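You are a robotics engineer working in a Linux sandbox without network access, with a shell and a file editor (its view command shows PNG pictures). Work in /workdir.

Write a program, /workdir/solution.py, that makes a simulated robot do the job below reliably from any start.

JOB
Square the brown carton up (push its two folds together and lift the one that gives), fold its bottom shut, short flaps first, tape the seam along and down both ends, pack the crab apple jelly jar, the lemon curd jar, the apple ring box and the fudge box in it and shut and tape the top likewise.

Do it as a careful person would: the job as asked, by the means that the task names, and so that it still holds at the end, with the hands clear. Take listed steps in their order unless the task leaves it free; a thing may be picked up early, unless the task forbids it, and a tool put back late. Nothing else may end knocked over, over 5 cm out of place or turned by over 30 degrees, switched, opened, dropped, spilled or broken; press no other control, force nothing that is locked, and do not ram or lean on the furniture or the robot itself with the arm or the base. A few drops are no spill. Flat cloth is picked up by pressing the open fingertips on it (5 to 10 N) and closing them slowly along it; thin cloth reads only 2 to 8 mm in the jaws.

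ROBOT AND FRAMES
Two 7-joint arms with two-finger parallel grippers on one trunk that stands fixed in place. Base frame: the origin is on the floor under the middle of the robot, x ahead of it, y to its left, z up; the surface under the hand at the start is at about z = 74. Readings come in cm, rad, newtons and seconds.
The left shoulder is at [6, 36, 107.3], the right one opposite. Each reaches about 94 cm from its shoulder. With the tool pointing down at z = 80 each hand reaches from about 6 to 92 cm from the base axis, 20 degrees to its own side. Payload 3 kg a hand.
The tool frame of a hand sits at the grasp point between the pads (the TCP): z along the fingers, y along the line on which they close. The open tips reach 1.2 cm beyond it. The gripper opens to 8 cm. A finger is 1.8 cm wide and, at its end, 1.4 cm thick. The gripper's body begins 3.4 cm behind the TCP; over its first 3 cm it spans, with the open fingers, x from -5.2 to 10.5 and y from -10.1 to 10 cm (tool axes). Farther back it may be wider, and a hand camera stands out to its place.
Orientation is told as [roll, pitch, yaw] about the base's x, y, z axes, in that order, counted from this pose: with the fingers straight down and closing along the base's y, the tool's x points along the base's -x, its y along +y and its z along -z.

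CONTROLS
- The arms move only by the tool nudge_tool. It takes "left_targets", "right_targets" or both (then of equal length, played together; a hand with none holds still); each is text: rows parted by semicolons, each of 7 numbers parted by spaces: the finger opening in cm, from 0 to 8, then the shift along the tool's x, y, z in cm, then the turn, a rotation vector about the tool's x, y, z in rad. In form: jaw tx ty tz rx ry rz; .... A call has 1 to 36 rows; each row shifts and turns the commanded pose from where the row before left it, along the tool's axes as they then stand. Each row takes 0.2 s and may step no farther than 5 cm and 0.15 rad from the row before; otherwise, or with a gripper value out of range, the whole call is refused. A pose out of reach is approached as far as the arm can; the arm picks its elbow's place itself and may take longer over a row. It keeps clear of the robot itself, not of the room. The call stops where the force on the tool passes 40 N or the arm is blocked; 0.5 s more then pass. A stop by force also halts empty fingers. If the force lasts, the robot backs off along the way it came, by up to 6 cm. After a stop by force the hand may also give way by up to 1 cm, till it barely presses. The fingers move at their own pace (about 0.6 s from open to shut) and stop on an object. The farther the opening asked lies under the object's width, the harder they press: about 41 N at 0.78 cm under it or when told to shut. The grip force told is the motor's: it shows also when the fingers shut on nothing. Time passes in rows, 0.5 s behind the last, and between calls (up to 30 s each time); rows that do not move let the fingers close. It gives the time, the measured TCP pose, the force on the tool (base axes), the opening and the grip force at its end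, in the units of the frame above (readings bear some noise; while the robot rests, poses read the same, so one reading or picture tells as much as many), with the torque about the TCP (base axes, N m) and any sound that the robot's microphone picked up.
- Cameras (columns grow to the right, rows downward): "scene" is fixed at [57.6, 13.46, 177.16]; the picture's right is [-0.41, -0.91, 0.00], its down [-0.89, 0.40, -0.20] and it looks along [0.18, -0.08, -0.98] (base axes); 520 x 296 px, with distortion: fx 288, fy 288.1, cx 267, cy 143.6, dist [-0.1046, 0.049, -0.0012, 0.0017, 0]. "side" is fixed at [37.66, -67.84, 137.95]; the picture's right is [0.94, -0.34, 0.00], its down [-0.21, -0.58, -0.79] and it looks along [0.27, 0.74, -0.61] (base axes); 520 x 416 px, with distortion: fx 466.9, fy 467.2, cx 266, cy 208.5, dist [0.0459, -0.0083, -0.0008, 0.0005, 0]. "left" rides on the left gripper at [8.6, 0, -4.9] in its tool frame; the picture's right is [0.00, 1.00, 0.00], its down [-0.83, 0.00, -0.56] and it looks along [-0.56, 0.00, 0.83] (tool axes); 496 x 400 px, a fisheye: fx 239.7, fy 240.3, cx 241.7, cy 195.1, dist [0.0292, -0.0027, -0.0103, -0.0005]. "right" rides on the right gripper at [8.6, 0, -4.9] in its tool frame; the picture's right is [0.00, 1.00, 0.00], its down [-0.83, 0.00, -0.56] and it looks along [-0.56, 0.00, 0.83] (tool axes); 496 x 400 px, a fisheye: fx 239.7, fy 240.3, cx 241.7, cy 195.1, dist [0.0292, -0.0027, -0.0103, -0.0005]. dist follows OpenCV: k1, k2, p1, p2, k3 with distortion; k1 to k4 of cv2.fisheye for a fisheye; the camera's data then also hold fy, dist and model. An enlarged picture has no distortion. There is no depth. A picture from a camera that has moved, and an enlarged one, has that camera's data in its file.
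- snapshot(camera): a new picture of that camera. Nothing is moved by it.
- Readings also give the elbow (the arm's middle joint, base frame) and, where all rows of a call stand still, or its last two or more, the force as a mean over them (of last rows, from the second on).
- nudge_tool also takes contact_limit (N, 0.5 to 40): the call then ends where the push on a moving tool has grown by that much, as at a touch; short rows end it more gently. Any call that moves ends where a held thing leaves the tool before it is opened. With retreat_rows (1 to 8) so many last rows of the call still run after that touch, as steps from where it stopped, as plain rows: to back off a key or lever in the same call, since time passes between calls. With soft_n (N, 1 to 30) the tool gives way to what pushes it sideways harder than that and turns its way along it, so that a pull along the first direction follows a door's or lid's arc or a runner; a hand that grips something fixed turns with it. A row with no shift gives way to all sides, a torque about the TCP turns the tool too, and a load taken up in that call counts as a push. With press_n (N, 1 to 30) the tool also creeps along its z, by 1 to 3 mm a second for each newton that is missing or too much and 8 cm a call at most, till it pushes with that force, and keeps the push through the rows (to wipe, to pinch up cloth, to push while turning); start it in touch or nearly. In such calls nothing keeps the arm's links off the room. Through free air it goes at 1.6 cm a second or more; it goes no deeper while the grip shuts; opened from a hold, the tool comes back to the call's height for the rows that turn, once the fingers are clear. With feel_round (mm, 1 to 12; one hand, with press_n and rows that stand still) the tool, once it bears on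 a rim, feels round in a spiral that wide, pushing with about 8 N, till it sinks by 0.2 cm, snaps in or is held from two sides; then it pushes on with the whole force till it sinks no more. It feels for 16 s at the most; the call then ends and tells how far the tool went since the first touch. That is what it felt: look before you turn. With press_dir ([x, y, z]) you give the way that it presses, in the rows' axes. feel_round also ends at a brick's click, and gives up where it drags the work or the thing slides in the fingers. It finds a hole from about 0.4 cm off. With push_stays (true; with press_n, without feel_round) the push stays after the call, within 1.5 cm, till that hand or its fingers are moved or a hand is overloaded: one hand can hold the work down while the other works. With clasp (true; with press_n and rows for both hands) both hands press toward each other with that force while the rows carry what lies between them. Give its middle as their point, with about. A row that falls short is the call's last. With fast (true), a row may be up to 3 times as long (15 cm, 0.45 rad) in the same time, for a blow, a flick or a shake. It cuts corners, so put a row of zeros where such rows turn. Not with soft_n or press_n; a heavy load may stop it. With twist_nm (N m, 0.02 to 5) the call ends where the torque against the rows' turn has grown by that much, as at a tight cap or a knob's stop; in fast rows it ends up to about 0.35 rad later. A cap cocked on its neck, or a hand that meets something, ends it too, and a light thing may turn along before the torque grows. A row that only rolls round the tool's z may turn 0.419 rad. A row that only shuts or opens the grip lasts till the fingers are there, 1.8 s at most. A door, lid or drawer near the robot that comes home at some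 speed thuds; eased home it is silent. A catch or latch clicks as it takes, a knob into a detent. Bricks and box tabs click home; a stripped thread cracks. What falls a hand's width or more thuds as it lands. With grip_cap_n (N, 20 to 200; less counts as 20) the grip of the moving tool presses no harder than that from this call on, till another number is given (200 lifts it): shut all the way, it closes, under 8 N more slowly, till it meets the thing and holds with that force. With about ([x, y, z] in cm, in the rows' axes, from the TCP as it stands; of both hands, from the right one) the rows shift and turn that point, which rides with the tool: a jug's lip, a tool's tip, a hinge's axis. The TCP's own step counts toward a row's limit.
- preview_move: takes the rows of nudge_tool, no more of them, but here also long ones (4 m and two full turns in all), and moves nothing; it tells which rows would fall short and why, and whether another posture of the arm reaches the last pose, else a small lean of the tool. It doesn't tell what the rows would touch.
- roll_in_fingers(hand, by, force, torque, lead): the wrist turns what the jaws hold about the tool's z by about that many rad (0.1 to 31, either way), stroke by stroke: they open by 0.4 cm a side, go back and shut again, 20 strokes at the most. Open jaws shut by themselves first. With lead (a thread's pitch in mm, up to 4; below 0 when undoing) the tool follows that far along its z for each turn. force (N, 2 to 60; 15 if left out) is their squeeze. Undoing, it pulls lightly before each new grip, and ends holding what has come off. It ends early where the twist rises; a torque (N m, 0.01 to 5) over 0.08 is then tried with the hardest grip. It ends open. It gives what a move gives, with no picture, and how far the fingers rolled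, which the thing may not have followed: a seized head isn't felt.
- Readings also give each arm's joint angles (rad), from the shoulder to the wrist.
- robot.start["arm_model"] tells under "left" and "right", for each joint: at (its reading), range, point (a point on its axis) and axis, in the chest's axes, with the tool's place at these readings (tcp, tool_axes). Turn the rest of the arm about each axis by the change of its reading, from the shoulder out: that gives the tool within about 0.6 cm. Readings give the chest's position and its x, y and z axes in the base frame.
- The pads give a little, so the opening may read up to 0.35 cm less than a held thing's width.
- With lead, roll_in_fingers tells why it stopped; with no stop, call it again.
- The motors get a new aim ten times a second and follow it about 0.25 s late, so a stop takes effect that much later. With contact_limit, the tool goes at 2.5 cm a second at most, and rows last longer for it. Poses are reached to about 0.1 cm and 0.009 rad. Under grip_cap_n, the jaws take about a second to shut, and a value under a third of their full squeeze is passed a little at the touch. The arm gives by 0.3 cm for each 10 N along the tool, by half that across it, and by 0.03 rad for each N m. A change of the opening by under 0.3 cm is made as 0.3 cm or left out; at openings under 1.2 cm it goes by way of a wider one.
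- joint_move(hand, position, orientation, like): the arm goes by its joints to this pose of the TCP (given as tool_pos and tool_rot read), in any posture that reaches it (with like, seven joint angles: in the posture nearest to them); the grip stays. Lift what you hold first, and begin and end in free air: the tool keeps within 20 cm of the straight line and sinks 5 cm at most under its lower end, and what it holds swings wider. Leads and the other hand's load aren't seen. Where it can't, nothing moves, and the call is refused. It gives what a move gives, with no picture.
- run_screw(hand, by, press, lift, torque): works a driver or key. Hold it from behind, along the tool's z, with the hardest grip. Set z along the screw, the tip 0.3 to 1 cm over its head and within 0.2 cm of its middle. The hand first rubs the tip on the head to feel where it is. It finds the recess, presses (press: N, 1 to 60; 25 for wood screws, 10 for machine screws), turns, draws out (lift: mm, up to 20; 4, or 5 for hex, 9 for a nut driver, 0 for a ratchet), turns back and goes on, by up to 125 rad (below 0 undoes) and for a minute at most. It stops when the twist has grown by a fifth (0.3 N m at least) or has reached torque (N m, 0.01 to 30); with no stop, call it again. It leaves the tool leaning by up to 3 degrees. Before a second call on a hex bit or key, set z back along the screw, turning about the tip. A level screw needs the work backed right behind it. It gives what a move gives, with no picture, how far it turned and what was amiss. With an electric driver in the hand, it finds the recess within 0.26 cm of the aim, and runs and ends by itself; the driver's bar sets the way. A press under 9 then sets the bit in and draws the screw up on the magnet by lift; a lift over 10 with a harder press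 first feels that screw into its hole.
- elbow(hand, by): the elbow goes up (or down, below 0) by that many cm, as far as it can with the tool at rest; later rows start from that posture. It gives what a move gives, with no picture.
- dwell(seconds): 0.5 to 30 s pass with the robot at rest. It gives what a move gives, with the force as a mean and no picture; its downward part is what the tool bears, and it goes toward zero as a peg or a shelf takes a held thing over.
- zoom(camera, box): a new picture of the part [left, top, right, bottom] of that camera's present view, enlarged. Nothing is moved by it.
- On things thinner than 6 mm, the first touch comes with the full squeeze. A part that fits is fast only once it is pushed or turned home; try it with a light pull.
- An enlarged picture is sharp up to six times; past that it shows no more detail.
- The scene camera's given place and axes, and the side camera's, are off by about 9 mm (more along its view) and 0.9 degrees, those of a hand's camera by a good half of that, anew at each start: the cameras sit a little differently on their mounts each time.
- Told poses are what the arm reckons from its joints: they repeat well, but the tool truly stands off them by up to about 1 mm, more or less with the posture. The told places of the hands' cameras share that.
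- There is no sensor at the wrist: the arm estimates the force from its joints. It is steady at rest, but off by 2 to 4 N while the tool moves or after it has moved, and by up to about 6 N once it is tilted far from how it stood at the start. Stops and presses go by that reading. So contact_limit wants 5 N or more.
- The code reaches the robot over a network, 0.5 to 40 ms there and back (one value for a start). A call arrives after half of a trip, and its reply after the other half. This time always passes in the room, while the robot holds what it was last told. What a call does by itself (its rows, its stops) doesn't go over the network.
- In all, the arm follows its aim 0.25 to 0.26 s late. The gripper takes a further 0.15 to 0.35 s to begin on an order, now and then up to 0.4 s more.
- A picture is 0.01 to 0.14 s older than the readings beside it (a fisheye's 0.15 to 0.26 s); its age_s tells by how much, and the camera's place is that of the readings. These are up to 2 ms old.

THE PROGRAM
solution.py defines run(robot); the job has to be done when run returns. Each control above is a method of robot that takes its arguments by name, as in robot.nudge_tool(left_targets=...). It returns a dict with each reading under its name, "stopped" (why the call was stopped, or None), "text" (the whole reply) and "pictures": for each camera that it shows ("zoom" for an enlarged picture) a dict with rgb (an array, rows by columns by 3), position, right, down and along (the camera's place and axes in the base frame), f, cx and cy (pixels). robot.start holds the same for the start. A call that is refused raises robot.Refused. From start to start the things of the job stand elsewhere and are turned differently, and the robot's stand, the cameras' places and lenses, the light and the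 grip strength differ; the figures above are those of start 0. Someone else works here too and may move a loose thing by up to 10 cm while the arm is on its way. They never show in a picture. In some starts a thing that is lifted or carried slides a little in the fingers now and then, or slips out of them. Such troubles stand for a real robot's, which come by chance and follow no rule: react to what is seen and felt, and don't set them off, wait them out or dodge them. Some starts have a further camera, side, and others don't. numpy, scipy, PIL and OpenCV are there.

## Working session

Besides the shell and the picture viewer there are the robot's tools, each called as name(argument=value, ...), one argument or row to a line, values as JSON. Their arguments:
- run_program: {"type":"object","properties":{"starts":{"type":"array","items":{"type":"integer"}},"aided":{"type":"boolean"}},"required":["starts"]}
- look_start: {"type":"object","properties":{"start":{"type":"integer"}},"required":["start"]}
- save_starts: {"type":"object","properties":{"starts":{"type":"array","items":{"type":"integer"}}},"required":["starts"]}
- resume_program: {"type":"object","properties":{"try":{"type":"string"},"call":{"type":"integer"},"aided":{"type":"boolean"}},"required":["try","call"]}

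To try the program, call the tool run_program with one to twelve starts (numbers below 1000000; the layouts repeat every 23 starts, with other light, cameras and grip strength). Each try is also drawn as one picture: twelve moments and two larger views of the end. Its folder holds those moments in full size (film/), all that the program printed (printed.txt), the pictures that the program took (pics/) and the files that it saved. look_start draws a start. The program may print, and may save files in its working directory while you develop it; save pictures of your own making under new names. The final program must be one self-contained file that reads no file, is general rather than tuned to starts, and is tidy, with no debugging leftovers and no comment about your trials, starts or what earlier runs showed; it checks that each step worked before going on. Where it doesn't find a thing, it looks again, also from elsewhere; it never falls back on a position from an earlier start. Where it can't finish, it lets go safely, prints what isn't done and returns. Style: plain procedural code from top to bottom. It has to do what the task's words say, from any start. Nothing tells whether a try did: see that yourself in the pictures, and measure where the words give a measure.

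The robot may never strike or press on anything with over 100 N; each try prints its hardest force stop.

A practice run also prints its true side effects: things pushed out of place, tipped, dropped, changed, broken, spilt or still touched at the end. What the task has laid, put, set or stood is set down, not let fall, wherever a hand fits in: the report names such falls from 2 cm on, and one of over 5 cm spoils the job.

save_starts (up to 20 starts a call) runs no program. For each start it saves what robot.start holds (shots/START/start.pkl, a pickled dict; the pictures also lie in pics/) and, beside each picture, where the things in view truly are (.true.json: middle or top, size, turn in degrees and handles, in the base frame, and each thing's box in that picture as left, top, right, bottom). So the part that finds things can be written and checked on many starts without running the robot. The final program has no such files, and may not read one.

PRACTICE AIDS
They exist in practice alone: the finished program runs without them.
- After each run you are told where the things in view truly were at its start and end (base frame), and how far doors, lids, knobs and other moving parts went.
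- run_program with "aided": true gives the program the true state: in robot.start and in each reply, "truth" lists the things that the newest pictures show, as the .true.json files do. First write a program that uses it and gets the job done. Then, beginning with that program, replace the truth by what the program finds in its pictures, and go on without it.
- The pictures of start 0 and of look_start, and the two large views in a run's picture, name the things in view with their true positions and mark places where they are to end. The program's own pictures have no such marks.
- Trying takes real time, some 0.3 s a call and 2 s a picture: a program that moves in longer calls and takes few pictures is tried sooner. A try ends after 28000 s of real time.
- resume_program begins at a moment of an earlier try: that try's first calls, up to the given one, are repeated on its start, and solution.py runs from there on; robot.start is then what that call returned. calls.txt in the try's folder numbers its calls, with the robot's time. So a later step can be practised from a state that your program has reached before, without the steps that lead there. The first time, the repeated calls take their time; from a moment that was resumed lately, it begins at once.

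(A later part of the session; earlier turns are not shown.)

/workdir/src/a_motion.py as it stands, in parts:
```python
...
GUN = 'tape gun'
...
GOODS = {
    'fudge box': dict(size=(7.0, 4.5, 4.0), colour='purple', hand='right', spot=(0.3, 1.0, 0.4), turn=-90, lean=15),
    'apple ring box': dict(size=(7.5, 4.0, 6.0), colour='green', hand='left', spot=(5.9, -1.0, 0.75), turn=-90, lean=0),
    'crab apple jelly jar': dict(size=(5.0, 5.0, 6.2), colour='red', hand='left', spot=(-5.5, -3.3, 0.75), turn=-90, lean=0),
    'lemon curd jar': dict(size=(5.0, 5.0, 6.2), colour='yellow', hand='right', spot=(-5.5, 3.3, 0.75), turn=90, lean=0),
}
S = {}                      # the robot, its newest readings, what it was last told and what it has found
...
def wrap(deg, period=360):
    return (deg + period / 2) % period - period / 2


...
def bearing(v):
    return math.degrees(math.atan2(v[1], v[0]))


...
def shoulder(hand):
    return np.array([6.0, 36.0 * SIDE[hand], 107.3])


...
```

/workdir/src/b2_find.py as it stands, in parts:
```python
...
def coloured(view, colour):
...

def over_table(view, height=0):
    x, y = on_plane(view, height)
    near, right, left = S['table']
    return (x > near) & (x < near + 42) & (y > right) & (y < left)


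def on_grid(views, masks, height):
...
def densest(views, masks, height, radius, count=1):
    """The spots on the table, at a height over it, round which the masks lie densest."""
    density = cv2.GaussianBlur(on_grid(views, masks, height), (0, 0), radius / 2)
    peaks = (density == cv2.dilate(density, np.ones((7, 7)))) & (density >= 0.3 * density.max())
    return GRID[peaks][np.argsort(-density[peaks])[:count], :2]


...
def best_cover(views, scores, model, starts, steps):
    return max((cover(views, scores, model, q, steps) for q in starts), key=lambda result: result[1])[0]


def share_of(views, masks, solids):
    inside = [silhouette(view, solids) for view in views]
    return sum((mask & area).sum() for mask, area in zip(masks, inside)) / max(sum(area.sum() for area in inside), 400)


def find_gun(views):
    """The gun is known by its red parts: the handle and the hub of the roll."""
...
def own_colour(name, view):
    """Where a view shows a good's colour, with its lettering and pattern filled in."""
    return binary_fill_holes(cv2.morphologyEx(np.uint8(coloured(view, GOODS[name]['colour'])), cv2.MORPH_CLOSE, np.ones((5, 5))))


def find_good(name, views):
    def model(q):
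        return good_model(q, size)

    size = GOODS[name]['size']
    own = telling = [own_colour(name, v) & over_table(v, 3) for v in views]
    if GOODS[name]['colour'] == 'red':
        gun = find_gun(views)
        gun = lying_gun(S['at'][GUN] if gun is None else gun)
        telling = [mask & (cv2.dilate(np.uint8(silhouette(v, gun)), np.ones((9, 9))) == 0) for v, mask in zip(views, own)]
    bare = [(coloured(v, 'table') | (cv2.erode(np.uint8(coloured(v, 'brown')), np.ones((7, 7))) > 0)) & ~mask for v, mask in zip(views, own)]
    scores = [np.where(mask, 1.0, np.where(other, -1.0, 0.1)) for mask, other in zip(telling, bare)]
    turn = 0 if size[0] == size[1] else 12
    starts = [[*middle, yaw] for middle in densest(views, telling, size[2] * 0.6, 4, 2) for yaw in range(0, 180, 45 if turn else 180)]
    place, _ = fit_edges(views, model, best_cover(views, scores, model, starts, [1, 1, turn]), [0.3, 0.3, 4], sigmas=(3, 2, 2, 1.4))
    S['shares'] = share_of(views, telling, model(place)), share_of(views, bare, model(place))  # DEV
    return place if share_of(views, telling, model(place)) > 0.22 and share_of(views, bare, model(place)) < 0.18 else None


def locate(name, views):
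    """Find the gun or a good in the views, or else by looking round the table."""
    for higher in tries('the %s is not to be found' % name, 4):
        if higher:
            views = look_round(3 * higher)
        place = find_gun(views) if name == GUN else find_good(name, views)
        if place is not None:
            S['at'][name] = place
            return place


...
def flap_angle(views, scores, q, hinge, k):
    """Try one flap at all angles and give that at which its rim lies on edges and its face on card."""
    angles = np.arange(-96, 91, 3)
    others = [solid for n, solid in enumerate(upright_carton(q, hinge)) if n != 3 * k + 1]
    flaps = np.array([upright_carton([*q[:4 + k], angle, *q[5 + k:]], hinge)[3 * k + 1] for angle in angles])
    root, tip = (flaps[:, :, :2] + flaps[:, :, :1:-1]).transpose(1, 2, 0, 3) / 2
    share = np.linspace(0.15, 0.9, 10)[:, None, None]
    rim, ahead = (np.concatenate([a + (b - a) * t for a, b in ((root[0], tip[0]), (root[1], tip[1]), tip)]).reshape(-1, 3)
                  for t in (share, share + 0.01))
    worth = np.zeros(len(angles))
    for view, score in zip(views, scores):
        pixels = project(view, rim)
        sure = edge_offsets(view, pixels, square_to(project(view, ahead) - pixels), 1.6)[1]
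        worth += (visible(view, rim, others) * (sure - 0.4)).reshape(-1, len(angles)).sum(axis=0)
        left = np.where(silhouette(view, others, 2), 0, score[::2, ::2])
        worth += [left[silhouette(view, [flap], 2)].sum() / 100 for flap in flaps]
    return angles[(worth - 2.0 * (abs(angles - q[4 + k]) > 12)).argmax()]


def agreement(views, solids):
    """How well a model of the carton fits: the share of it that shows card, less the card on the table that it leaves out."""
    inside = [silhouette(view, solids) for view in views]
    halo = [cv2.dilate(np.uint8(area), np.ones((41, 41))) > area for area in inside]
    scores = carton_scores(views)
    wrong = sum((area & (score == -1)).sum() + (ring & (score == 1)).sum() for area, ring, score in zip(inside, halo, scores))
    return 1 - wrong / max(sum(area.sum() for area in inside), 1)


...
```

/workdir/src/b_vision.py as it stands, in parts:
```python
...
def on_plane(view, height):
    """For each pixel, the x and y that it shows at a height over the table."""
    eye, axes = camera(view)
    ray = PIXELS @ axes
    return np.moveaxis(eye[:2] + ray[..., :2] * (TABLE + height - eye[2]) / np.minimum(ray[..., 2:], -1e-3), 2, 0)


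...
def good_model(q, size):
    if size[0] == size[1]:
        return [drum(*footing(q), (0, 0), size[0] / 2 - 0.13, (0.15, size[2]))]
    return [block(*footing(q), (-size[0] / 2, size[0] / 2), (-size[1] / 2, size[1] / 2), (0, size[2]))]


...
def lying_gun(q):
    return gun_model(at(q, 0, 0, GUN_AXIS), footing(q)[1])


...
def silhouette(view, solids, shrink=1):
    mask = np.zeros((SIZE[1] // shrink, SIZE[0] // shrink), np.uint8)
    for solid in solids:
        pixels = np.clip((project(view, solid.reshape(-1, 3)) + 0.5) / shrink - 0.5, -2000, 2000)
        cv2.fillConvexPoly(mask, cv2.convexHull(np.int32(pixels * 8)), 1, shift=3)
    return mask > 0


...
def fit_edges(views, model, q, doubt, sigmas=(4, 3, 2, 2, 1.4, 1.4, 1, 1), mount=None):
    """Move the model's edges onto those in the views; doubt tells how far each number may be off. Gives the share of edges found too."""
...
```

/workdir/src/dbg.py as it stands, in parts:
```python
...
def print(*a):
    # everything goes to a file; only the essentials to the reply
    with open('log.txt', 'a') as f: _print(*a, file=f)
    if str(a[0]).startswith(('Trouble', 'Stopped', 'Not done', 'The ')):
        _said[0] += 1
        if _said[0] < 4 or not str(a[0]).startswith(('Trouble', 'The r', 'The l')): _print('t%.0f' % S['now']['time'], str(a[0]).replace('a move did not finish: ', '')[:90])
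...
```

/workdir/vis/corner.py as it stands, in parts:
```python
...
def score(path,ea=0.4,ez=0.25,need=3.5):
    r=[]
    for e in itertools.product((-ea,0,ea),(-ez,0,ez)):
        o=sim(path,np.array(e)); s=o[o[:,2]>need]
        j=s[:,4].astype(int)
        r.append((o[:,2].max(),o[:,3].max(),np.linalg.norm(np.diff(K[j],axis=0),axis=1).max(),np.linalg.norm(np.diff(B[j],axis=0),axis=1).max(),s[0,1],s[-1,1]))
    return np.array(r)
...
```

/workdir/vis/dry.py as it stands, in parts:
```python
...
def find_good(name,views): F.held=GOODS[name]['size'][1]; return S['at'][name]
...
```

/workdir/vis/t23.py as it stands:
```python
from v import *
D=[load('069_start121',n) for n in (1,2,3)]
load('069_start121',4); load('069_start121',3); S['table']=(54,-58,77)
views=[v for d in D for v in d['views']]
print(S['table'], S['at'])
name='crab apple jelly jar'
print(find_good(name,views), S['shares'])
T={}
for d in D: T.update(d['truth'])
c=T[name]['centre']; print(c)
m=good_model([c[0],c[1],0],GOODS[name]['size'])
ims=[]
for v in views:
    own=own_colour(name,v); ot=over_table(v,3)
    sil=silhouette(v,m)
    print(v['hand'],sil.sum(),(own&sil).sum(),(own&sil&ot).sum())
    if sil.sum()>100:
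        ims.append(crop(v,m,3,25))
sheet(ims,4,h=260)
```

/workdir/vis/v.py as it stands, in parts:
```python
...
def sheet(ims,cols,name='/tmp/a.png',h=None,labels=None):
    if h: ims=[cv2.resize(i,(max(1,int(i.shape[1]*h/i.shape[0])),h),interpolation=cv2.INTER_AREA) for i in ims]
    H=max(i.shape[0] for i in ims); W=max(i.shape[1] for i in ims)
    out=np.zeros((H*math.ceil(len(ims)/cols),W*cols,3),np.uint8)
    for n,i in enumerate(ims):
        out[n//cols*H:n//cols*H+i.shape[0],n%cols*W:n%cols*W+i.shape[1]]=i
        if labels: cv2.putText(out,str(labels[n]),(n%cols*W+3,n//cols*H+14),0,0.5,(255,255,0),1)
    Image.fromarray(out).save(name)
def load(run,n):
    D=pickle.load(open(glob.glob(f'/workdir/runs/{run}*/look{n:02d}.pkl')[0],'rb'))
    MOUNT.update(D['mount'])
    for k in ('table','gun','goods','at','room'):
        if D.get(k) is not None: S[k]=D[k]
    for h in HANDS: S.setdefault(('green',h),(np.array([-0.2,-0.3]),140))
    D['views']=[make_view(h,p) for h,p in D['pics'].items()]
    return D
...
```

View /tmp/a.png

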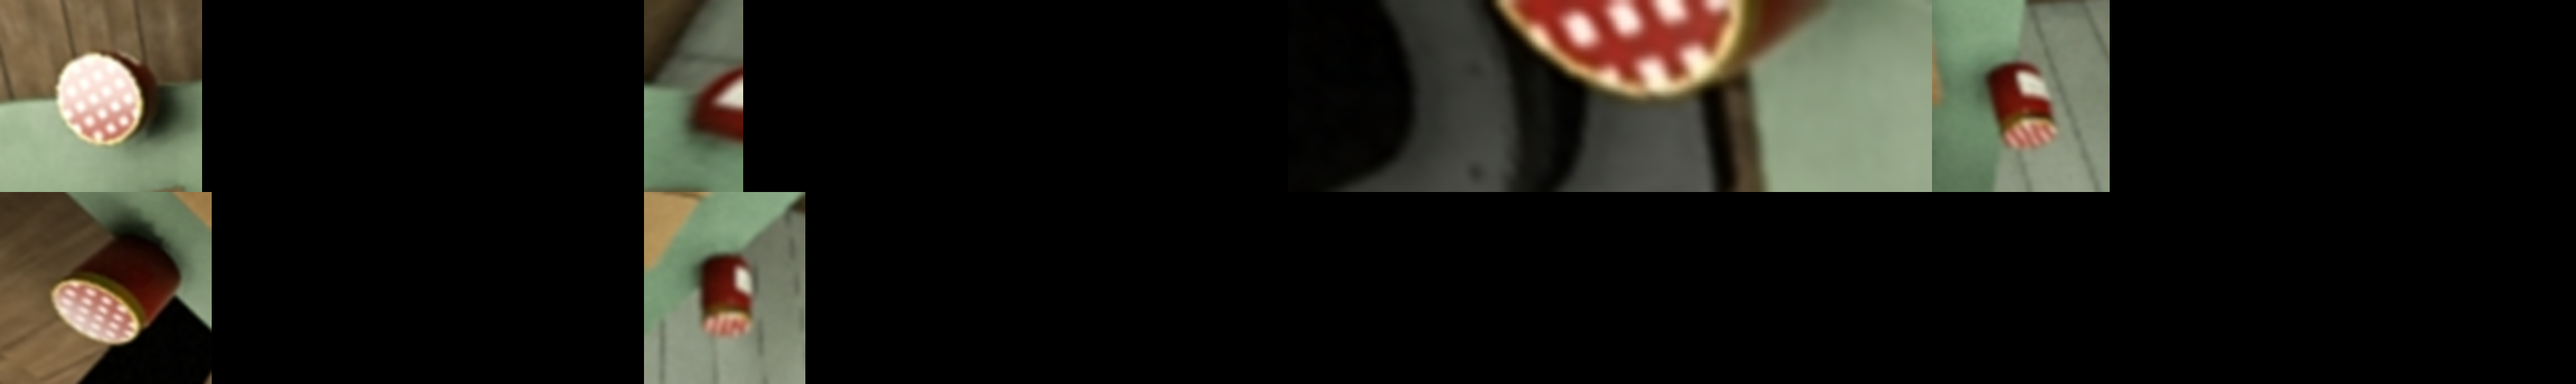

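```bash
cd /workdir; python3 - <<'E'
import re
p='src/b2_find.py'; s=open(p).read()
s=s.replace('''def over_table(view, height=0):
    x, y = on_plane(view, height)
    near, right, left = S['table']
    return (x > near) & (x < near + 42) & (y > right) & (y < left)
''','''def over_table(view, height=0):
    """The pixels that show the table's front part, or what stands on it up to its very edge."""
    x, y = on_plane(view, height)
    near, right, left = S['table']
    return (x > near - 2 * height) & (x < near + 42 + height) & (y > right - height) & (y < left + height)
''')
open(p,'w').write(s)
E
grep -n "over_table" src/*.py | grep -v "^src/t"; cat vis/reg.py; cd vis; python3 t23.py
```

```text
src/b2_find.py:43:def over_table(view, height=0):
src/b2_find.py:93:    red = [coloured(v, 'red') & over_table(v, 4) for v in views]
src/b2_find.py:111:    own = telling = [own_colour(name, v) & over_table(v, 3) for v in views]
src/b2_find.py:147:        scores.append(np.where(card, over_table(view), np.where(coloured(view, 'table'), -1.0, -0.3)))
src/b2_find.py:159:    middle = densest(views, [coloured(v, 'brown') & over_table(v) for v in views], 1, 16)[0]
src/c_steps.py:15:            middle = densest(views, [coloured(v, 'brown') & over_table(v, 6) for v in views], 6, 16)[0]
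# regression of find_gun / find_good on all dumps
from v import *
def truth_of(T,name):
    g=T.get('red tape gun' if name==GUN else name)
    if not g: return None
    return np.array([*g['handles'][0][:2],g['yaw']]) if name==GUN else np.array([*g['centre'][:2],g['yaw']])
def test(tag,views,T,names):
    out=[]
    for name in names:
        t0=time.process_time()
        q=find_gun(views) if name==GUN else find_good(name,views); t=truth_of(T,name)
        if name==GUN and q is not None: S['at'][GUN]=q
        e=None if q is None or t is None else q-t
        if e is not None: e[2]=wrap(e[2],180) if 'jar' not in name else 0
        out.append('%s %s %s%s'%(name[:4],'NONE' if q is None else '?' if e is None else np.round(e,1).tolist(),'' if name==GUN else '%.2f/%.2f'%S['shares'],' !!!' if e is not None and (np.hypot(*e[:2])>0.7 or abs(e[2])>6) else ''))
    print(tag,' | '.join(out),flush=True)
for arg in sys.argv[1:]:
    run,what=arg.split(':')
    for w in what.split(','):
        if w[0]=='r':
            ns=range(int(w[1:]),int(w[1:])+3); T={}; views=[]
            for n in ns: D=load(run,n); T.update(D['truth']); views+=D['views']
            if ns[0]==1: load(run,4)
            S.setdefault('at',{})
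            test(run+' '+w,views,T,[GUN,*GOODS])
        else:
            n=int(w.rstrip('gfacl')); D=load(run,n)
            k=w[-1] if not w[-1].isdigit() else D['kind'][0]
            test(run+' '+w,D['views'],D['truth'],[{'g':GUN,**{g[0]:g for g in GOODS}}[k]])
(54, -58, 77) {'tape gun': array([76.74, 47.2 ,  9.69]), 'fudge box': array([ 72.76, -14.88,  92.89]), 'apple ring box': array([65.41, 38.02, 84.81])}
[53.58 22.42  0.  ] (np.float64(0.36610386834793757), np.float64(0.027249412267578543))
[53.3, 22.6, 77.1]
left 1956 365 365
right 674 375 375
left 888 543 543
right 1060 476 476
left 3666 1278 1278
right 838 354 342
```

```bash
cd /workdir; python3 - <<'E'
p='src/b2_find.py'; s=open(p).read()
s=s.replace('''def over_table(view, height=0):
    """The pixels that show the table's front part, or what stands on it up to its very edge."""
    x, y = on_plane(view, height)
    near, right, left = S['table']
    return (x > near - 2 * height) & (x < near + 42 + height) & (y > right - height) & (y < left + height)
''','''def over_table(view, height=0, margin=0):
    x, y = on_plane(view, height)
    near, right, left = S['table']
    return (x > near - margin) & (x < near + 42 + margin) & (y > right - margin) & (y < left + margin)
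''')
s=s.replace("over_table(v, 4) for","over_table(v, 4, 5) for").replace("over_table(v, 3) for","over_table(v, 3, 5) for")
open(p,'w').write(s)
E
cd vis; nproc; A=""; for r in $(ls -d ../runs/06[679]_start* | xargs -n1 basename); do A="$A $r:r1"; done; echo $A | xargs -n3 -P8 python3 reg.py 2>&1 | cut -c1-230 | sort
```

```text
2
066_start105 r1 tape [0.2, 0.1, 0.5]  | fudg [0.1, -0.0, 0.0] 0.78/0.04 | appl [0.1, 0.1, -0.3] 0.50/0.07 | crab [0.2, 0.2, 0.0] 0.44/0.01 | lemo [0.0, -0.1, 0.0] 0.84/0.01
066_start106 r1 tape [0.5, 0.3, -0.4]  | fudg [-0.0, -0.3, 1.2] 0.70/0.09 | appl [0.4, 0.1, -1.8] 0.50/0.07 | crab [0.2, 0.2, 0.0] 0.58/0.00 | lemo [-0.1, -0.1, 0.0] 0.76/0.00
066_start107 r1 tape [-0.1, 0.4, 0.9]  | fudg [0.2, 0.0, 2.2] 0.53/0.08 | appl [-0.0, 0.4, -0.6] 0.55/0.06 | crab [-0.0, 0.3, 0.0] 0.51/0.00 | lemo [0.1, -0.0, 0.0] 0.71/0.02
066_start108 r1 tape ?  | fudg [0.0, 0.0, -0.2] 0.59/0.04 | appl [0.4, 0.3, -0.9] 0.32/0.04 | crab [0.1, 0.3, 0.0] 0.55/0.01 | lemo [0.0, -0.0, 0.0] 0.81/0.01
066_start109 r1 tape [0.2, 0.2, 1.4]  | fudg [0.2, -0.0, -3.9] 0.60/0.08 | appl [0.0, 0.3, -1.1] 0.62/0.09 | crab [0.1, 0.3, 0.0] 0.49/0.00 | lemo [-0.0, 0.0, 0.0] 0.70/0.03
066_start110 r1 tape [-0.0, -0.0, 1.1]  | fudg [-0.0, 0.0, -2.9] 0.64/0.05 | appl [-0.1, 0.1, 0.5] 0.72/0.10 | crab [-9.3, -92.2, 0.0] 0.60/0.01 !!! | lemo [-0.0, 0.0, 0.0] 0.65/0.02
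066_start111 r1 tape [0.3, -0.0, 0.9]  | fudg [-0.0, -0.1, -0.9] 0.46/0.08 | appl [0.2, 0.0, 0.8] 0.74/0.05 | crab [0.1, 0.1, 0.0] 0.47/0.01 | lemo [-0.1, -0.1, 0.0] 0.87/0.01
066_start112 r1 tape [0.3, 0.0, 0.8]  | fudg [0.0, -0.2, 2.4] 0.59/0.11 | appl [0.2, 0.2, 1.3] 0.77/0.05 | crab [0.1, 0.1, 0.0] 0.53/0.00 | lemo [-0.0, -0.1, 0.0] 0.73/0.03
067_start113 r1 tape [0.0, 0.4, 1.2]  | fudg [0.2, 0.1, 3.2] 0.48/0.09 | appl [0.0, 0.3, 0.1] 0.69/0.06 | crab [0.1, 0.2, 0.0] 0.46/0.00 | lemo [0.1, -0.0, 0.0] 0.69/0.02
067_start114 r1 tape [0.2, 0.2, 1.1]  | fudg [0.0, -0.1, 0.1] 0.78/0.05 | appl [0.2, 0.2, 0.4] 0.64/0.05 | crab [0.0, 0.2, 0.0] 0.60/0.00 | lemo [-0.1, -0.1, 0.0] 0.75/0.01
067_start115 r1 tape [0.3, 0.1, 0.3]  | fudg [-0.0, -0.1, 0.8] 0.68/0.05 | appl [0.2, 0.1, -0.7] 0.85/0.04 | crab [0.0, 0.1, 0.0] 0.48/0.01 | lemo [-0.1, -0.2, 0.0] 0.87/0.00
067_start116 r1 tape [0.0, 0.2, 0.5]  | fudg [-0.1, -0.1, 1.0] 0.50/0.10 | appl [0.1, 0.1, -0.0] 0.66/0.09 | crab [-0.1, 0.2, 0.0] 0.49/0.00 | lemo [-0.1, -0.0, 0.0] 0.79/0.00
067_start117 r1 tape [0.1, 0.1, 0.9]  | fudg [-0.2, -0.2, -2.9] 0.47/0.06 | appl [0.1, 0.1, -0.1] 0.84/0.04 | crab [0.0, 0.1, 0.0] 0.45/0.01 | lemo [-0.2, -0.0, 0.0] 0.65/0.01
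067_start118 r1 tape [0.1, 0.1, 0.6]  | fudg [0.1, -0.0, 6.7] 0.71/0.11 !!! | appl [0.1, 0.2, 0.7] 0.60/0.06 | crab [0.0, 0.2, 0.0] 0.36/0.01 | lemo [-0.1, -0.1, 0.0] 0.71/0.01
067_start119 r1 tape [0.2, -0.1, 0.7]  | fudg [-0.2, -0.1, -1.3] 0.76/0.05 | appl [0.1, 0.0, 0.4] 0.71/0.07 | crab [0.0, 0.1, 0.0] 0.55/0.00 | lemo [-0.1, -0.1, 0.0] 0.49/0.01
067_start120 r1 tape [0.2, -0.0, 0.8]  | fudg [0.0, -0.2, 0.3] 0.75/0.09 | appl [0.0, 0.0, 0.0] 0.71/0.07 | crab [-0.0, 0.0, 0.0] 0.53/0.00 | lemo [-0.1, -0.2, 0.0] 0.60/0.02
069_start121 r1 tape ?  | fudg [-0.0, 0.0, 0.9] 0.71/0.05 | appl [0.1, 0.0, 0.8] 0.77/0.06 | crab [-0.1, -0.0, 0.0] 0.38/0.01 | lemo [0.0, -0.1, 0.0] 0.84/0.00
069_start122 r1 tape [0.1, 0.1, 1.5]  | fudg [0.0, -0.2, -0.4] 0.65/0.08 | appl [0.0, 0.1, 0.1] 0.76/0.07 | crab [-0.0, 0.2, 0.0] 0.44/0.00 | lemo [-0.0, -0.1, 0.0] 0.76/0.00
069_start123 r1 tape [0.5, -0.0, 0.3]  | fudg [-0.1, -0.3, -0.8] 0.80/0.09 | appl [0.4, -0.1, -1.7] 0.66/0.05 | crab [0.2, 0.1, 0.0] 0.50/0.00 | lemo [-0.1, -0.2, 0.0] 0.76/0.00
069_start124 r1 tape [0.2, 0.1, 0.7]  | fudg [0.1, -0.0, 0.4] 0.74/0.02 | appl [0.1, 0.2, 0.1] 0.81/0.08 | crab [0.1, 0.1, 0.0] 0.51/0.00 | lemo [-0.1, -0.1, 0.0] 0.66/0.04
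069_start125 r1 tape [0.0, 0.0, 1.2]  | fudg [0.1, -0.0, -2.0] 0.62/0.10 | appl [0.0, 0.3, -1.0] 0.90/0.03 | crab [-0.1, 0.1, 0.0] 0.52/0.01 | lemo [-0.1, 0.0, 0.0] 0.80/0.01
069_start126 r1 tape [0.3, -0.0, 0.7]  | fudg [-0.2, -0.2, 3.6] 0.41/0.06 | appl [0.2, 0.0, -0.3] 0.66/0.05 | crab [0.0, -0.0, 0.0] 0.47/0.01 | lemo [-0.2, -0.1, 0.0] 0.62/0.00
069_start127 r1 tape [0.1, 0.1, 1.2]  | fudg [-0.1, -0.1, 3.2] 0.45/0.08 | appl [0.1, 0.2, -0.5] 0.76/0.04 | crab [0.1, 0.2, 0.0] 0.49/0.00 | lemo [0.1, -0.0, 0.0] 0.69/0.03
069_start128 r1 tape [-0.0, 0.2, 0.5]  | fudg [-0.1, 0.0, 0.3] 0.77/0.04 | appl [-0.2, 0.2, 0.7] 0.50/0.07 | crab [-0.1, 0.3, 0.0] 0.41/0.01 | lemo [-0.1, -0.0, 0.0] 0.85/0.00
```

```bash
cd /workdir/vis; cat > t24.py <<'E'
from v import *
run=sys.argv[1]; name=[g for g in GOODS if g.startswith(sys.argv[2])][0]
D=[load(run,n) for n in (1,2,3)]
load(run,4)
views=[v for d in D for v in d['views']]
q=find_good(name,views); print(q,S['shares'],S['table'])
ims=[]
for v in views:
    im=np.clip(v['rgb'],0,255).astype(np.uint8); own=own_colour(name,v)&over_table(v,3,5)
    im[own]=(0,255,255)
    cs,_=cv2.findContours(np.uint8(silhouette(v,good_model(q,GOODS[name]['size']))),0,1); cv2.drawContours(im,cs,-1,(255,0,255),1)
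    ims.append(im)
sheet(ims,2,h=260)
E
python3 t24.py 066_start110 crab
```

```text
[ 53.68 -70.92   0.  ] (np.float64(0.6001736487953114), np.float64(0.01367484263077925)) (np.float64(54.0), np.float64(-74.0), np.float64(61.0))
```

View /tmp/a.png

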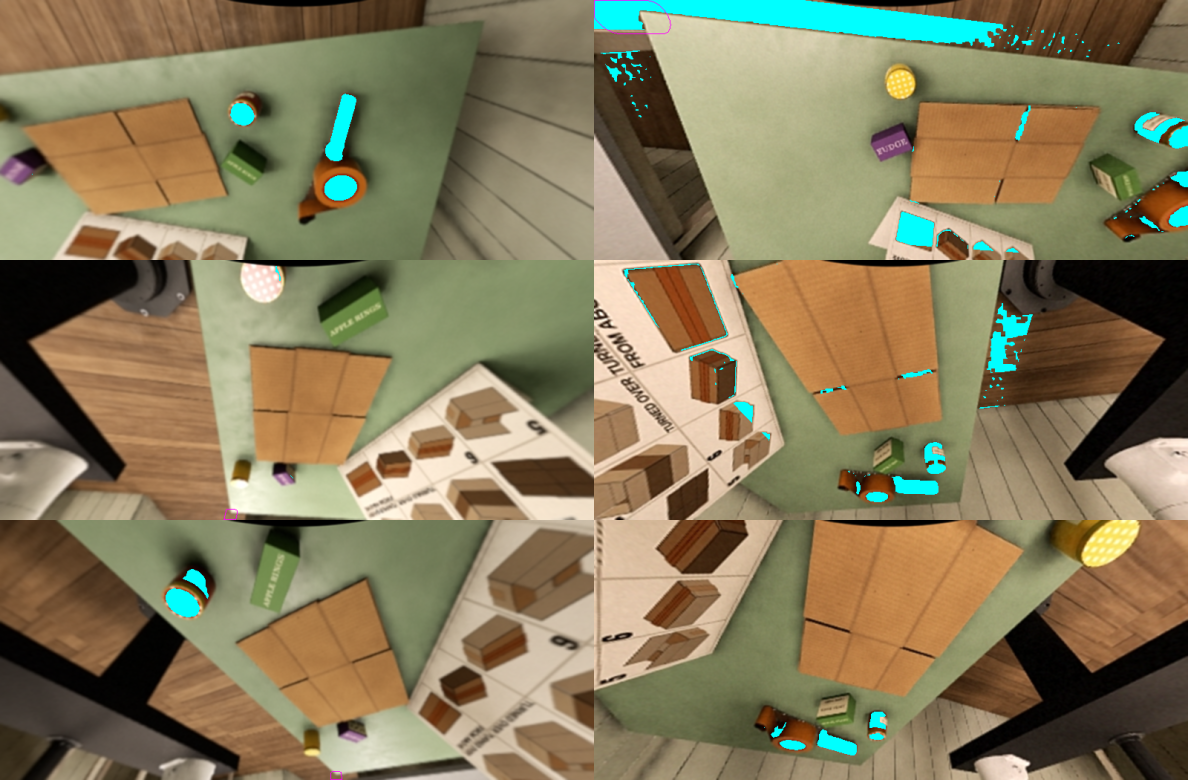

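```bash
cd /workdir; for r in runs/06[679]_start*; do grep -H "left the tool" $r/log.txt | grep stopped\ t | sed 's/; the comm.*//; s/runs.//; s/.log.txt//; s/stopped in//; s/: the held.*//' ; done; echo; for s in 122 124 127; do grep -h "^put" runs/069_start$s/log.txt | tail -4 | cut -c1-150; done
```

```text
066_start105:  stopped t655  row 9 (left hand)
066_start107:  stopped t623  row 7 (left hand)
067_start113:  stopped t1029  row 6 (left hand)
067_start113:  stopped t1265  row 3 (left hand)
067_start115:  stopped t1158  row 22 (left hand)
067_start119:  stopped t954  row 23 (left hand)
067_start120:  stopped t640  row 2 (right hand)
067_start120:  stopped t959  row 12 (left hand)
067_start120:  stopped t1173  row 7 (left hand)
069_start123:  stopped t359  row 4 (left hand)
069_start124:  stopped t919  row 10 (left hand)
069_start125:  stopped t52  row 4 (right hand)
069_start125:  stopped t92  row 3 (left hand)
069_start126:  stopped t645  row 4 (left hand)

put fudge box None [-0.09  0.11  0.13] t625 l F[1, -2, 0] d[-0.02, 0.04, 0.08] g3.99 r F[-2, -4, -1] d[-0.09, 0.11, 0.03] g4.34 
put apple ring box None [ 0.18 -0.02  0.12] t666 l F[0, -2, 0] d[0.18, -0.02, 0.02] g3.95 r F[0, -4, -4] d[-0.01, -0.01, 0.0] g5.56 
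put crab apple jelly jar None [0.06 0.1  0.04] t704 l F[2, -2, 0] d[0.06, 0.1, -0.06] g4.93 r F[0, -1, -2] d[-0.01, -0.02, 0.0] g5.56 
put lemon curd jar None [-0.01  0.04  0.11] t743 l F[2, 0, 2] d[0.0, 0.0, -0.03] g6.02 r F[-2, -2, 0] d[-0.01, 0.04, 0.01] g4.93 
put fudge box None [-0.    0.06  0.13] t621 l F[2, -2, 2] d[0.01, 0.03, 0.07] g3.99 r F[-1, -1, 0] d[-0.0, 0.06, 0.03] g4.29 
put apple ring box None [ 0.02 -0.02  0.09] t661 l F[2, -1, 3] d[0.02, -0.02, -0.01] g3.91 r F[1, 0, 1] d[-0.05, -0.01, 0.0] g5.47 
put crab apple jelly jar None [0.13 0.02 0.24] t702 l F[2, 1, 2] d[0.13, 0.02, 0.14] g4.90 r F[0, 0, 1] d[0.01, 0.03, -0.04] g5.47 
put lemon curd jar None [-0.03  0.1   0.32] t740 l F[2, 0, 2] d[0.0, -0.04, -0.01] g6.00 r F[0, -1, 2] d[-0.03, 0.1, 0.22] g4.90 
put fudge box None [-0.14 -0.03  0.14] t631 l F[1, 0, 1] d[-0.01, 0.03, 0.06] g3.99 r F[0, 0, -1] d[-0.14, -0.03, 0.04] g4.29 
put apple ring box None [0.09 0.02 0.13] t671 l F[1, 1, 0] d[0.09, 0.02, 0.03] g3.91 r F[1, 0, -1] d[0.01, 0.01, -0.03] g5.47 
put crab apple jelly jar None [-0.02  0.    0.25] t712 l F[1, 1, -1] d[-0.02, 0.0, 0.15] g4.90 r F[0, 0, 0] d[0.0, 0.04, -0.02] g5.47 
put lemon curd jar None [-0.07 -0.06  0.13] t750 l F[1, 1, 0] d[0.0, -0.02, -0.01] g6.00 r F[1, 0, 0] d[-0.07, -0.06, 0.03] g4.90 
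```

```bash
cd /workdir; for x in 067_start115 067_start119 069_start124 069_start123; do echo $x; t=$(grep "left the tool" runs/$x/log.txt | grep -o "stopped t[0-9]*" | tail -1 | sed 's/stopped //'); grep -B3 "^$t " runs/$x/joints.txt 2>/dev/null | awk '{print $1,$2}' | tr '\n' ';'; grep "^$t " runs/$x/joints.txt 2>/dev/null| grep -o "l \[[^r]*" | head -1; echo; done; cat vis/t22.py
```

```text
067_start115
t1148 approach<take_gun<tape;t1150 take_gun<tape<seal;t1153 take_gun<tape<seal;t1158 travel<tape<seal;l [-0.08, 0.12, 0.25, 2.01, 0.67, 0.55, -2.22] p[71.0, 22.7, 110.8] F[1, 0, 2] g0.00/32 

067_start119
t942 back_off<seal;t945 back_off<seal;t949 travel<rest<seal;t954 travel<put_back<seal;l [-0.14, -0.02, 0.13, 2.13, 0.01, 0.51, -3.15] p[68.7, 37.0, 112.7] F[0, 0, -3] g0.00/22 

069_start124
t914 hold_down<tape<seal;t915 hold_down<tape<seal;t916 tape<seal;t919 travel<tape<seal;l [-0.25, 0.29, 0.3, 2.14, 0.12, 0.24, -2.6] p[71.7, 33.2, 98.2] F[1, 0, 0] g0.00/28 

069_start123
t355 hold_down<tape<seal;t356 hold_down<tape<seal;t357 tape<seal;t359 travel<tape<seal;l [-0.26, 0.4, 0.2, 2.18, -0.06, 0.05, -3.22] p[71.0, 39.8, 91.9] F[1, -1, -1] g0.00/28 

from v import *
ims=[]
for run,n,k in [a.split(':') for a in sys.argv[1:]]:
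    D=load(run,int(n)); v=D['views'][int(k)]
    g=D['truth'].get('red tape gun'); print(run,n,g and {k:g[k] for k in g if k not in('box','name')})
    ims.append(np.uint8(255*(np.clip(v['rgb'],0,255)/255.)**0.8))
sheet(ims,2,h=280)
```

```bash
cd /workdir/vis; cat > t25.py <<'E'
from v import *
for s in range(23):
    T={}
    for f in glob.glob(f'/workdir/shots/{s}/pics/*.true.json'):
        for t in json.load(open(f))['things']: T[t['name']]=t
    o=[]
    for n,g in GOODS.items():
        if n not in T: o.append(n[:4]+' ?'); continue
        c=np.array(T[n]['centre']); out=(c-shoulder(g['hand']))[:2]
        o.append('%s (%3.0f,%3.0f) d%2.0f %s'%(n[:4],c[0],c[1],np.linalg.norm(out),'r%3.0f'%abs(wrap(T[n]['yaw']-bearing(out),180)) if 'box' in n else ''))
    g=T.get('red tape gun')
    print('%2d'%s,' | '.join(o), '| gun', g and (np.round(g['handles'][0][:2]).tolist(), round(g['yaw'])))
E
python3 t25.py
```

```text
 0 fudg ( 68,-27) d62 r 35 | appl ( 77, 29) d72 r  6 | crab ( 56, 22) d52  | lemo ( 70,-17) d67  | gun ([64.0, 42.0], 0)
 1 fudg ( 76,-30) d70 r 81 | appl ( 91, 14) d88 r 42 | crab ( 73, 24) d68  | lemo ( 84,-23) d79  | gun ([75.0, 38.0], 5)
 2 fudg ( 68,-36) d63 r 29 | appl ( 80, 22) d75 r 21 | crab ( 66, 19) d63  | lemo ( 60,-30) d54  | gun ([63.0, 36.0], -1)
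 3 fudg ( 77,-34) d71 r 73 | appl ( 91,  8) d89 r 58 | crab ( 64, 21) d60  | lemo ( 57,-19) d54  | gun ([67.0, 35.0], -2)
 4 fudg ( 72,-23) d68 r 41 | appl ( 74, 25) d69 r 70 | crab ( 62, 26) d57  | lemo ( 78,-31) d72  | gun ([64.0, 37.0], 0)
 5 fudg ( 68,-45) d62 r 52 | appl ( 70, 15) d67 r 38 | crab ( 57,  5) d60  | lemo ( 59,-34) d53  | gun ([71.0, 27.0], 15)
 6 fudg ( 73,-15) d70 r 74 | appl ( 65, 38) d59 r 82 | crab ( 53, 23) d49  | lemo ( 62,-13) d60  | gun None
 7 fudg ( 72,-42) d66 r 55 | appl ( 70, 18) d66 r 60 | crab ( 59, 19) d56  | lemo ( 84,-28) d78  | gun ([68.0, 37.0], -22)
 8 fudg ( 90,-23) d85 r 51 | appl ( 90, 26) d85 r  8 | crab ( 65, 28) d60  | lemo ( 73,-29) d67  | gun ([66.0, 40.0], -2)
 9 fudg ( 74,-23) d69 r 10 | appl ( 59, 24) d54 r 73 | crab ( 73, 26) d67  | lemo ( 62,-22) d57  | gun ([67.0, 40.0], 8)
10 fudg ( 79,-32) d73 r 72 | appl ( 92, 23) d87 r 77 | crab ( 64, 32) d58  | lemo ( 60,-32) d55  | gun None
11 fudg ( 83,-40) d78 r 83 | appl ( 86, 15) d83 r 32 | crab ( 61,  6) d62  | lemo ( 64,-41) d58  | gun ([68.0, 27.0], 0)
12 fudg ( 75,-30) d69 r 57 | appl ( 87, 23) d82 r 22 | crab ( 76, 24) d71  | lemo ( 66,-27) d60  | gun ([73.0, 38.0], -4)
13 fudg ( 80,-19) d75 r  3 | appl ( 66, 36) d60 r 43 | crab ( 83, 37) d77  | lemo ( 65,-25) d60  | gun ([64.0, 47.0], 0)
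14 fudg ( 73,-30) d68 r 77 | appl ( 75, 28) d69 r 32 | crab ( 62, 26) d57  | lemo ( 62,-27) d57  | gun None
15 fudg ( 68,-36) d62 r 71 | appl ( 81, 26) d76 r  9 | crab ( 67, 24) d62  | lemo ( 65,-23) d61  | gun ([62.0, 41.0], -9)
16 fudg ( 65,-13) d63 r  8 | appl ( 81, 40) d75 r  3 | crab ( 58, 35) d52  | lemo ( 62,-27) d57  | gun None
17 fudg ( 91,-31) d86 r 44 | appl ( 74, 24) d69 r 12 | crab ( 84, 19) d80  | lemo ( 75,-35) d69  | gun ([71.0, 36.0], -3)
18 fudg ( 72,-30) d66 r 65 | appl ( 75, 19) d71 r 57 | crab ( 63, 21) d59  | lemo ( 59,-30) d53  | gun ([68.0, 39.0], -15)
19 fudg ( 72,-30) d66 r 31 | appl ( 79, 27) d74 r 68 | crab ( 56, 20) d53  | lemo ( 61,-27) d55  | gun ([64.0, 37.0], 0)
20 fudg ( 79,-28) d74 r 17 | appl ( 82, 27) d76 r 44 | crab ( 60, 26) d55  | lemo ( 68,-21) d64  | gun ([73.0, 40.0], -2)
21 fudg ( 85,-30) d79 r  8 | appl ( 72, 23) d67 r 17 | crab ( 63, 27) d57  | lemo ( 72,-22) d68  | gun None
22 fudg ( 71,-16) d68 r 41 | appl ( 82, 34) d76 r 77 | crab ( 57, 35) d51  | lemo ( 73,-26) d67  | gun ([70.0, 48.0], 8)
```

```bash
cd /workdir
cp -r src src_v2; python3 - <<'E'
p='src/b2_find.py'; s=open(p).read()
a=s.index("def find_good"); b=s.index("def locate")
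s=s[:a]+'''def find_good(name, views):
    """A good is a patch of its colour and shape that ends at its outline."""
    def model(q):
        return good_model(q, size)

    size = GOODS[name]['size']
    own = telling = [own_colour(name, v) for v in views]
    if GOODS[name]['colour'] == 'red':
        gun = find_gun(views)
        gun = lying_gun(S['at'][GUN] if gun is None else gun)
        telling = [mask & ~grown(silhouette(v, gun), 4) for v, mask in zip(views, own)]
    bare = [(coloured(v, 'table') | ~grown(~coloured(v, 'brown'), 3)) & ~mask for v, mask in zip(views, own)]
    scores = [np.where(mask, 1.0, np.where(other, -1.0, 0.1)) for mask, other in zip(telling, bare)]
    turn, found = 0 if size[0] == size[1] else 12, []
    for middle in densest(views, [mask & over_table(v, 3, 3) for v, mask in zip(views, telling)], size[2] * 0.6, 4, 4):
        place = best_cover(views, scores, model, [[*middle, yaw] for yaw in range(0, 180, 45 if turn else 180)], [1, 1, turn])
        place, _ = fit_edges(views, model, place, [0.3, 0.3, 4], sigmas=(3, 2, 2, 1.4))
        inside = [silhouette(v, model(place)) for v in views]
        around = [silhouette(v, good_model(place, np.add(size, [5, 5, 1]))) & ~grown(area, 2) for v, area in zip(views, inside)]
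        S.setdefault('shares', []).append(np.round([*place[:2], share(telling, inside), share(bare, inside), share(telling, around)], 2).tolist())  # DEV
        if share(telling, inside) > 0.22 + share(telling, around) and share(bare, inside) < 0.18:
            found.append((sum(score[area].sum() for score, area in zip(scores, inside)), place))
    return max(found, key=lambda fit: fit[0])[1] if found else None


'''+s[b:]
s=s.replace('''def share_of(views, masks, solids):
    inside = [silhouette(view, solids) for view in views]
    return sum((mask & area).sum() for mask, area in zip(masks, inside)) / max(sum(area.sum() for area in inside), 400)
''','''def grown(mask, pixels):
    return cv2.dilate(np.uint8(mask), np.ones((2 * pixels + 1,) * 2)) > 0


def share(masks, areas):
    return sum((mask & area).sum() for mask, area in zip(masks, areas)) / max(sum(area.sum() for area in areas), 400)


def share_of(views, masks, solids):
    return share(masks, [silhouette(view, solids) for view in views])
''')
s=s.replace("halo = [cv2.dilate(np.uint8(area), np.ones((41, 41))) > area for area in inside]","halo = [grown(area, 20) & ~area for area in inside]")
s=s.replace("over_table(v, 4, 5) for","over_table(v, 4) for")
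s=s.replace("    share = np.linspace(0.15, 0.9, 10)[:, None, None]","    way = np.linspace(0.15, 0.9, 10)[:, None, None]").replace("for t in (share, share + 0.01))","for t in (way, way + 0.01))")
open(p,'w').write(s)
p='vis/reg.py'; s=open(p).read()
s=s.replace("t0=time.process_time()","S['shares']=[]").replace("'%.2f/%.2f'%S['shares']","(str([x[2:] for x in S['shares'] if t is not None and math.dist(x[:2],t[:2])<2][:1])+' other '+str([x for x in S['shares'] if t is not None and math.dist(x[:2],t[:2])>2 and x[2]-x[4]>0.1]))").replace("else np.round(e,1).tolist()","else round(np.hypot(*e[:2]),1)")
open(p,'w').write(s)
E
grep -n "share" src/a_motion.py src/b_vision.py | head -20
cd vis; A=""; for r in $(ls -d ../runs/06[679]_start* | xargs -n1 basename); do A="$A $r:r1"; done; time (echo $A | xargs -n12 -P2 python3 reg.py 2>&1 | sed 's/ other \[\]//g; s/\[\[/[/g; s/\]\]/]/g; s/_start//' | cut -c1-250 | sort)
```

```text
src/a_motion.py:256:        for share in (1.0, 0.5, 1.0, 0.3, 1.0):
src/a_motion.py:261:                         like=(joints + share * (posture - joints)).tolist())
src/b_vision.py:163:    """Points on the edges that the view shows, as the two corners that they lie between and their share of the way."""
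src/b_vision.py:173:    share = np.concatenate([(np.arange(n) + 0.5) / max(n, 1) for n in counts])[:, None]
src/b_vision.py:175:    seen = visible(view, corners[start] * (1 - share) + corners[end] * share, solids)
src/b_vision.py:176:    return start[seen], end[seen], share[seen]
src/b_vision.py:200:    """Move the model's edges onto those in the views; doubt tells how far each number may be off. Gives the share of edges found too."""
src/b_vision.py:207:            start, end, share = edge_points(view, model(q))
src/b_vision.py:210:            pixels = np.array([project(view, c[start] * (1 - share) + c[end] * share, mount and mount(view, v))
src/b_vision.py:212:            run = project(view, corners[0][start] * (0.99 - share) + corners[0][end] * (share + 0.01), mount and mount(view, q)) - pixels[0]
066105 r1 tape 0.2  | fudg 0.1 [0.78, 0.04, 0.0] | appl 0.1 [0.5, 0.07, 0.0] | crab 0.3 [0.44, 0.01, 0.0] | lemo 0.1 [0.84, 0.01, 0.0]
066106 r1 tape 0.5  | fudg 0.3 [0.7, 0.09, 0.0] | appl 0.5 [0.5, 0.07, 0.0] | crab 0.3 [0.58, 0.0, 0.0] | lemo 0.2 [0.76, 0.0, 0.0]
066107 r1 tape 0.4  | fudg 0.2 [0.53, 0.08, 0.0] | appl 0.4 [0.55, 0.06, 0.0] | crab 0.3 [0.51, 0.0, 0.0] | lemo 0.1 [0.71, 0.02, 0.0]
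066108 r1 tape ?  | fudg 0.0 [0.59, 0.04, 0.0] | appl 0.5 [0.32, 0.04, 0.0] | crab 0.3 [0.55, 0.01, 0.0] | lemo 0.0 [0.81, 0.01, 0.0]
066109 r1 tape 0.3  | fudg 0.2 [0.6, 0.08, 0.0] | appl 0.3 [0.62, 0.09, 0.0] | crab 0.3 [0.49, 0.0, 0.0] | lemo 0.0 [0.7, 0.03, 0.0]
066110 r1 tape 0.0  | fudg 0.0 [0.64, 0.05, 0.0] | appl 0.1 [0.72, 0.1, 0.0] | crab 0.1 [0.43, 0.01, 0.0] other [53.68, -70.92, 0.6, 0.01, 0.12], [51.11, -49.38, 0.59, 0.11, 0.29], [51.93, -57.45, 0.5, 0.05, 0.23] | lemo 0.0 [0.65, 0.02, 0.0]
066111 r1 tape 0.3  | fudg 0.2 [0.46, 0.08, 0.0] | appl 0.2 [0.74, 0.05, 0.0] | crab 0.1 [0.47, 0.01, 0.0] | lemo 0.1 [0.87, 0.01, 0.0]
066112 r1 tape 0.3  | fudg 0.2 [0.59, 0.11, 0.0] | appl 0.2 [0.77, 0.05, 0.0] | crab 0.1 [0.53, 0.0, 0.0] | lemo 0.1 [0.73, 0.03, 0.0]
067113 r1 tape 0.4  | fudg 0.2 [0.48, 0.09, 0.0] | appl 0.3 [0.69, 0.06, 0.0] | crab 0.3 [0.46, 0.0, 0.0] | lemo 0.1 [0.69, 0.02, 0.0]
067114 r1 tape 0.3  | fudg 0.1 [0.78, 0.05, 0.0] | appl 0.3 [0.64, 0.05, 0.0] | crab 0.2 [0.6, 0.0, 0.0] | lemo 0.2 [0.75, 0.01, 0.0]
067115 r1 tape 0.3  | fudg 0.1 [0.68, 0.05, 0.0] | appl 0.2 [0.85, 0.04, 0.0] | crab 0.2 [0.48, 0.01, 0.0] | lemo 0.2 [0.87, 0.0, 0.0]
067116 r1 tape 0.2  | fudg 0.1 [0.5, 0.1, 0.0] | appl 0.1 [0.66, 0.09, 0.0] | crab 0.2 [0.49, 0.0, 0.0] | lemo 0.1 [0.79, 0.0, 0.01]
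067117 r1 tape 0.2  | fudg 0.3 [0.47, 0.06, 0.0] | appl 0.1 [0.84, 0.04, 0.0] | crab 0.1 [0.45, 0.01, 0.0] | lemo 0.2 [0.65, 0.01, 0.0]
067118 r1 tape 0.2  | fudg 0.1 [0.71, 0.11, 0.0] !!! | appl 0.2 [0.6, 0.06, 0.0] | crab 0.2 [0.36, 0.01, 0.0] | lemo 0.1 [0.71, 0.01, 0.0]
067119 r1 tape 0.2  | fudg 0.2 [0.76, 0.05, 0.0] | appl 0.1 [0.71, 0.07, 0.0] | crab 0.1 [0.55, 0.0, 0.0] | lemo 0.2 [0.49, 0.01, 0.0]
067120 r1 tape 0.2  | fudg 0.2 [0.75, 0.09, 0.0] | appl 0.0 [0.71, 0.07, 0.0] | crab 0.1 [0.53, 0.0, 0.0] | lemo 0.2 [0.6, 0.02, 0.0]
069121 r1 tape ?  | fudg 0.0 [0.71, 0.05, 0.0] | appl 0.1 [0.77, 0.06, 0.0] | crab 0.1 [0.39, 0.01, 0.0] | lemo 0.1 [0.84, 0.0, 0.0]
069122 r1 tape 0.2  | fudg 0.2 [0.65, 0.08, 0.0] | appl 0.1 [0.76, 0.07, 0.0] | crab 0.2 [0.44, 0.0, 0.0] | lemo 0.1 [0.76, 0.0, 0.0]
069123 r1 tape 0.5  | fudg 0.3 [0.8, 0.09, 0.0] | appl 0.4 [0.66, 0.05, 0.0] | crab 0.2 [0.5, 0.0, 0.0] | lemo 0.2 [0.76, 0.0, 0.0]
069124 r1 tape 0.3  | fudg 0.1 [0.74, 0.02, 0.0] | appl 0.2 [0.81, 0.08, 0.0] | crab 0.2 [0.51, 0.0, 0.0] | lemo 0.1 [0.66, 0.04, 0.0]
069125 r1 tape 0.0  | fudg 0.1 [0.62, 0.1, 0.0] | appl 0.3 [0.9, 0.03, 0.0] | crab 0.2 [0.52, 0.01, 0.0] | lemo 0.1 [0.8, 0.01, 0.0]
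069126 r1 tape 0.3  | fudg 0.2 [0.41, 0.06, 0.0] | appl 0.2 [0.66, 0.05, 0.0] | crab 0.0 [0.47, 0.01, 0.0] | lemo 0.2 [0.62, 0.0, 0.0]
069127 r1 tape 0.1  | fudg 0.1 [0.45, 0.08, 0.0] | appl 0.2 [0.76, 0.04, 0.0] | crab 0.2 [0.49, 0.0, 0.0] | lemo 0.1 [0.69, 0.03, 0.0]
069128 r1 tape 0.2  | fudg 0.1 [0.77, 0.04, 0.0] | appl 0.3 [0.5, 0.07, 0.0] | crab 0.3 [0.41, 0.01, 0.0] | lemo 0.1 [0.85, 0.0, 0.0]
real	0m52.888s
user	1m39.682s
sys	0m1.898s
```

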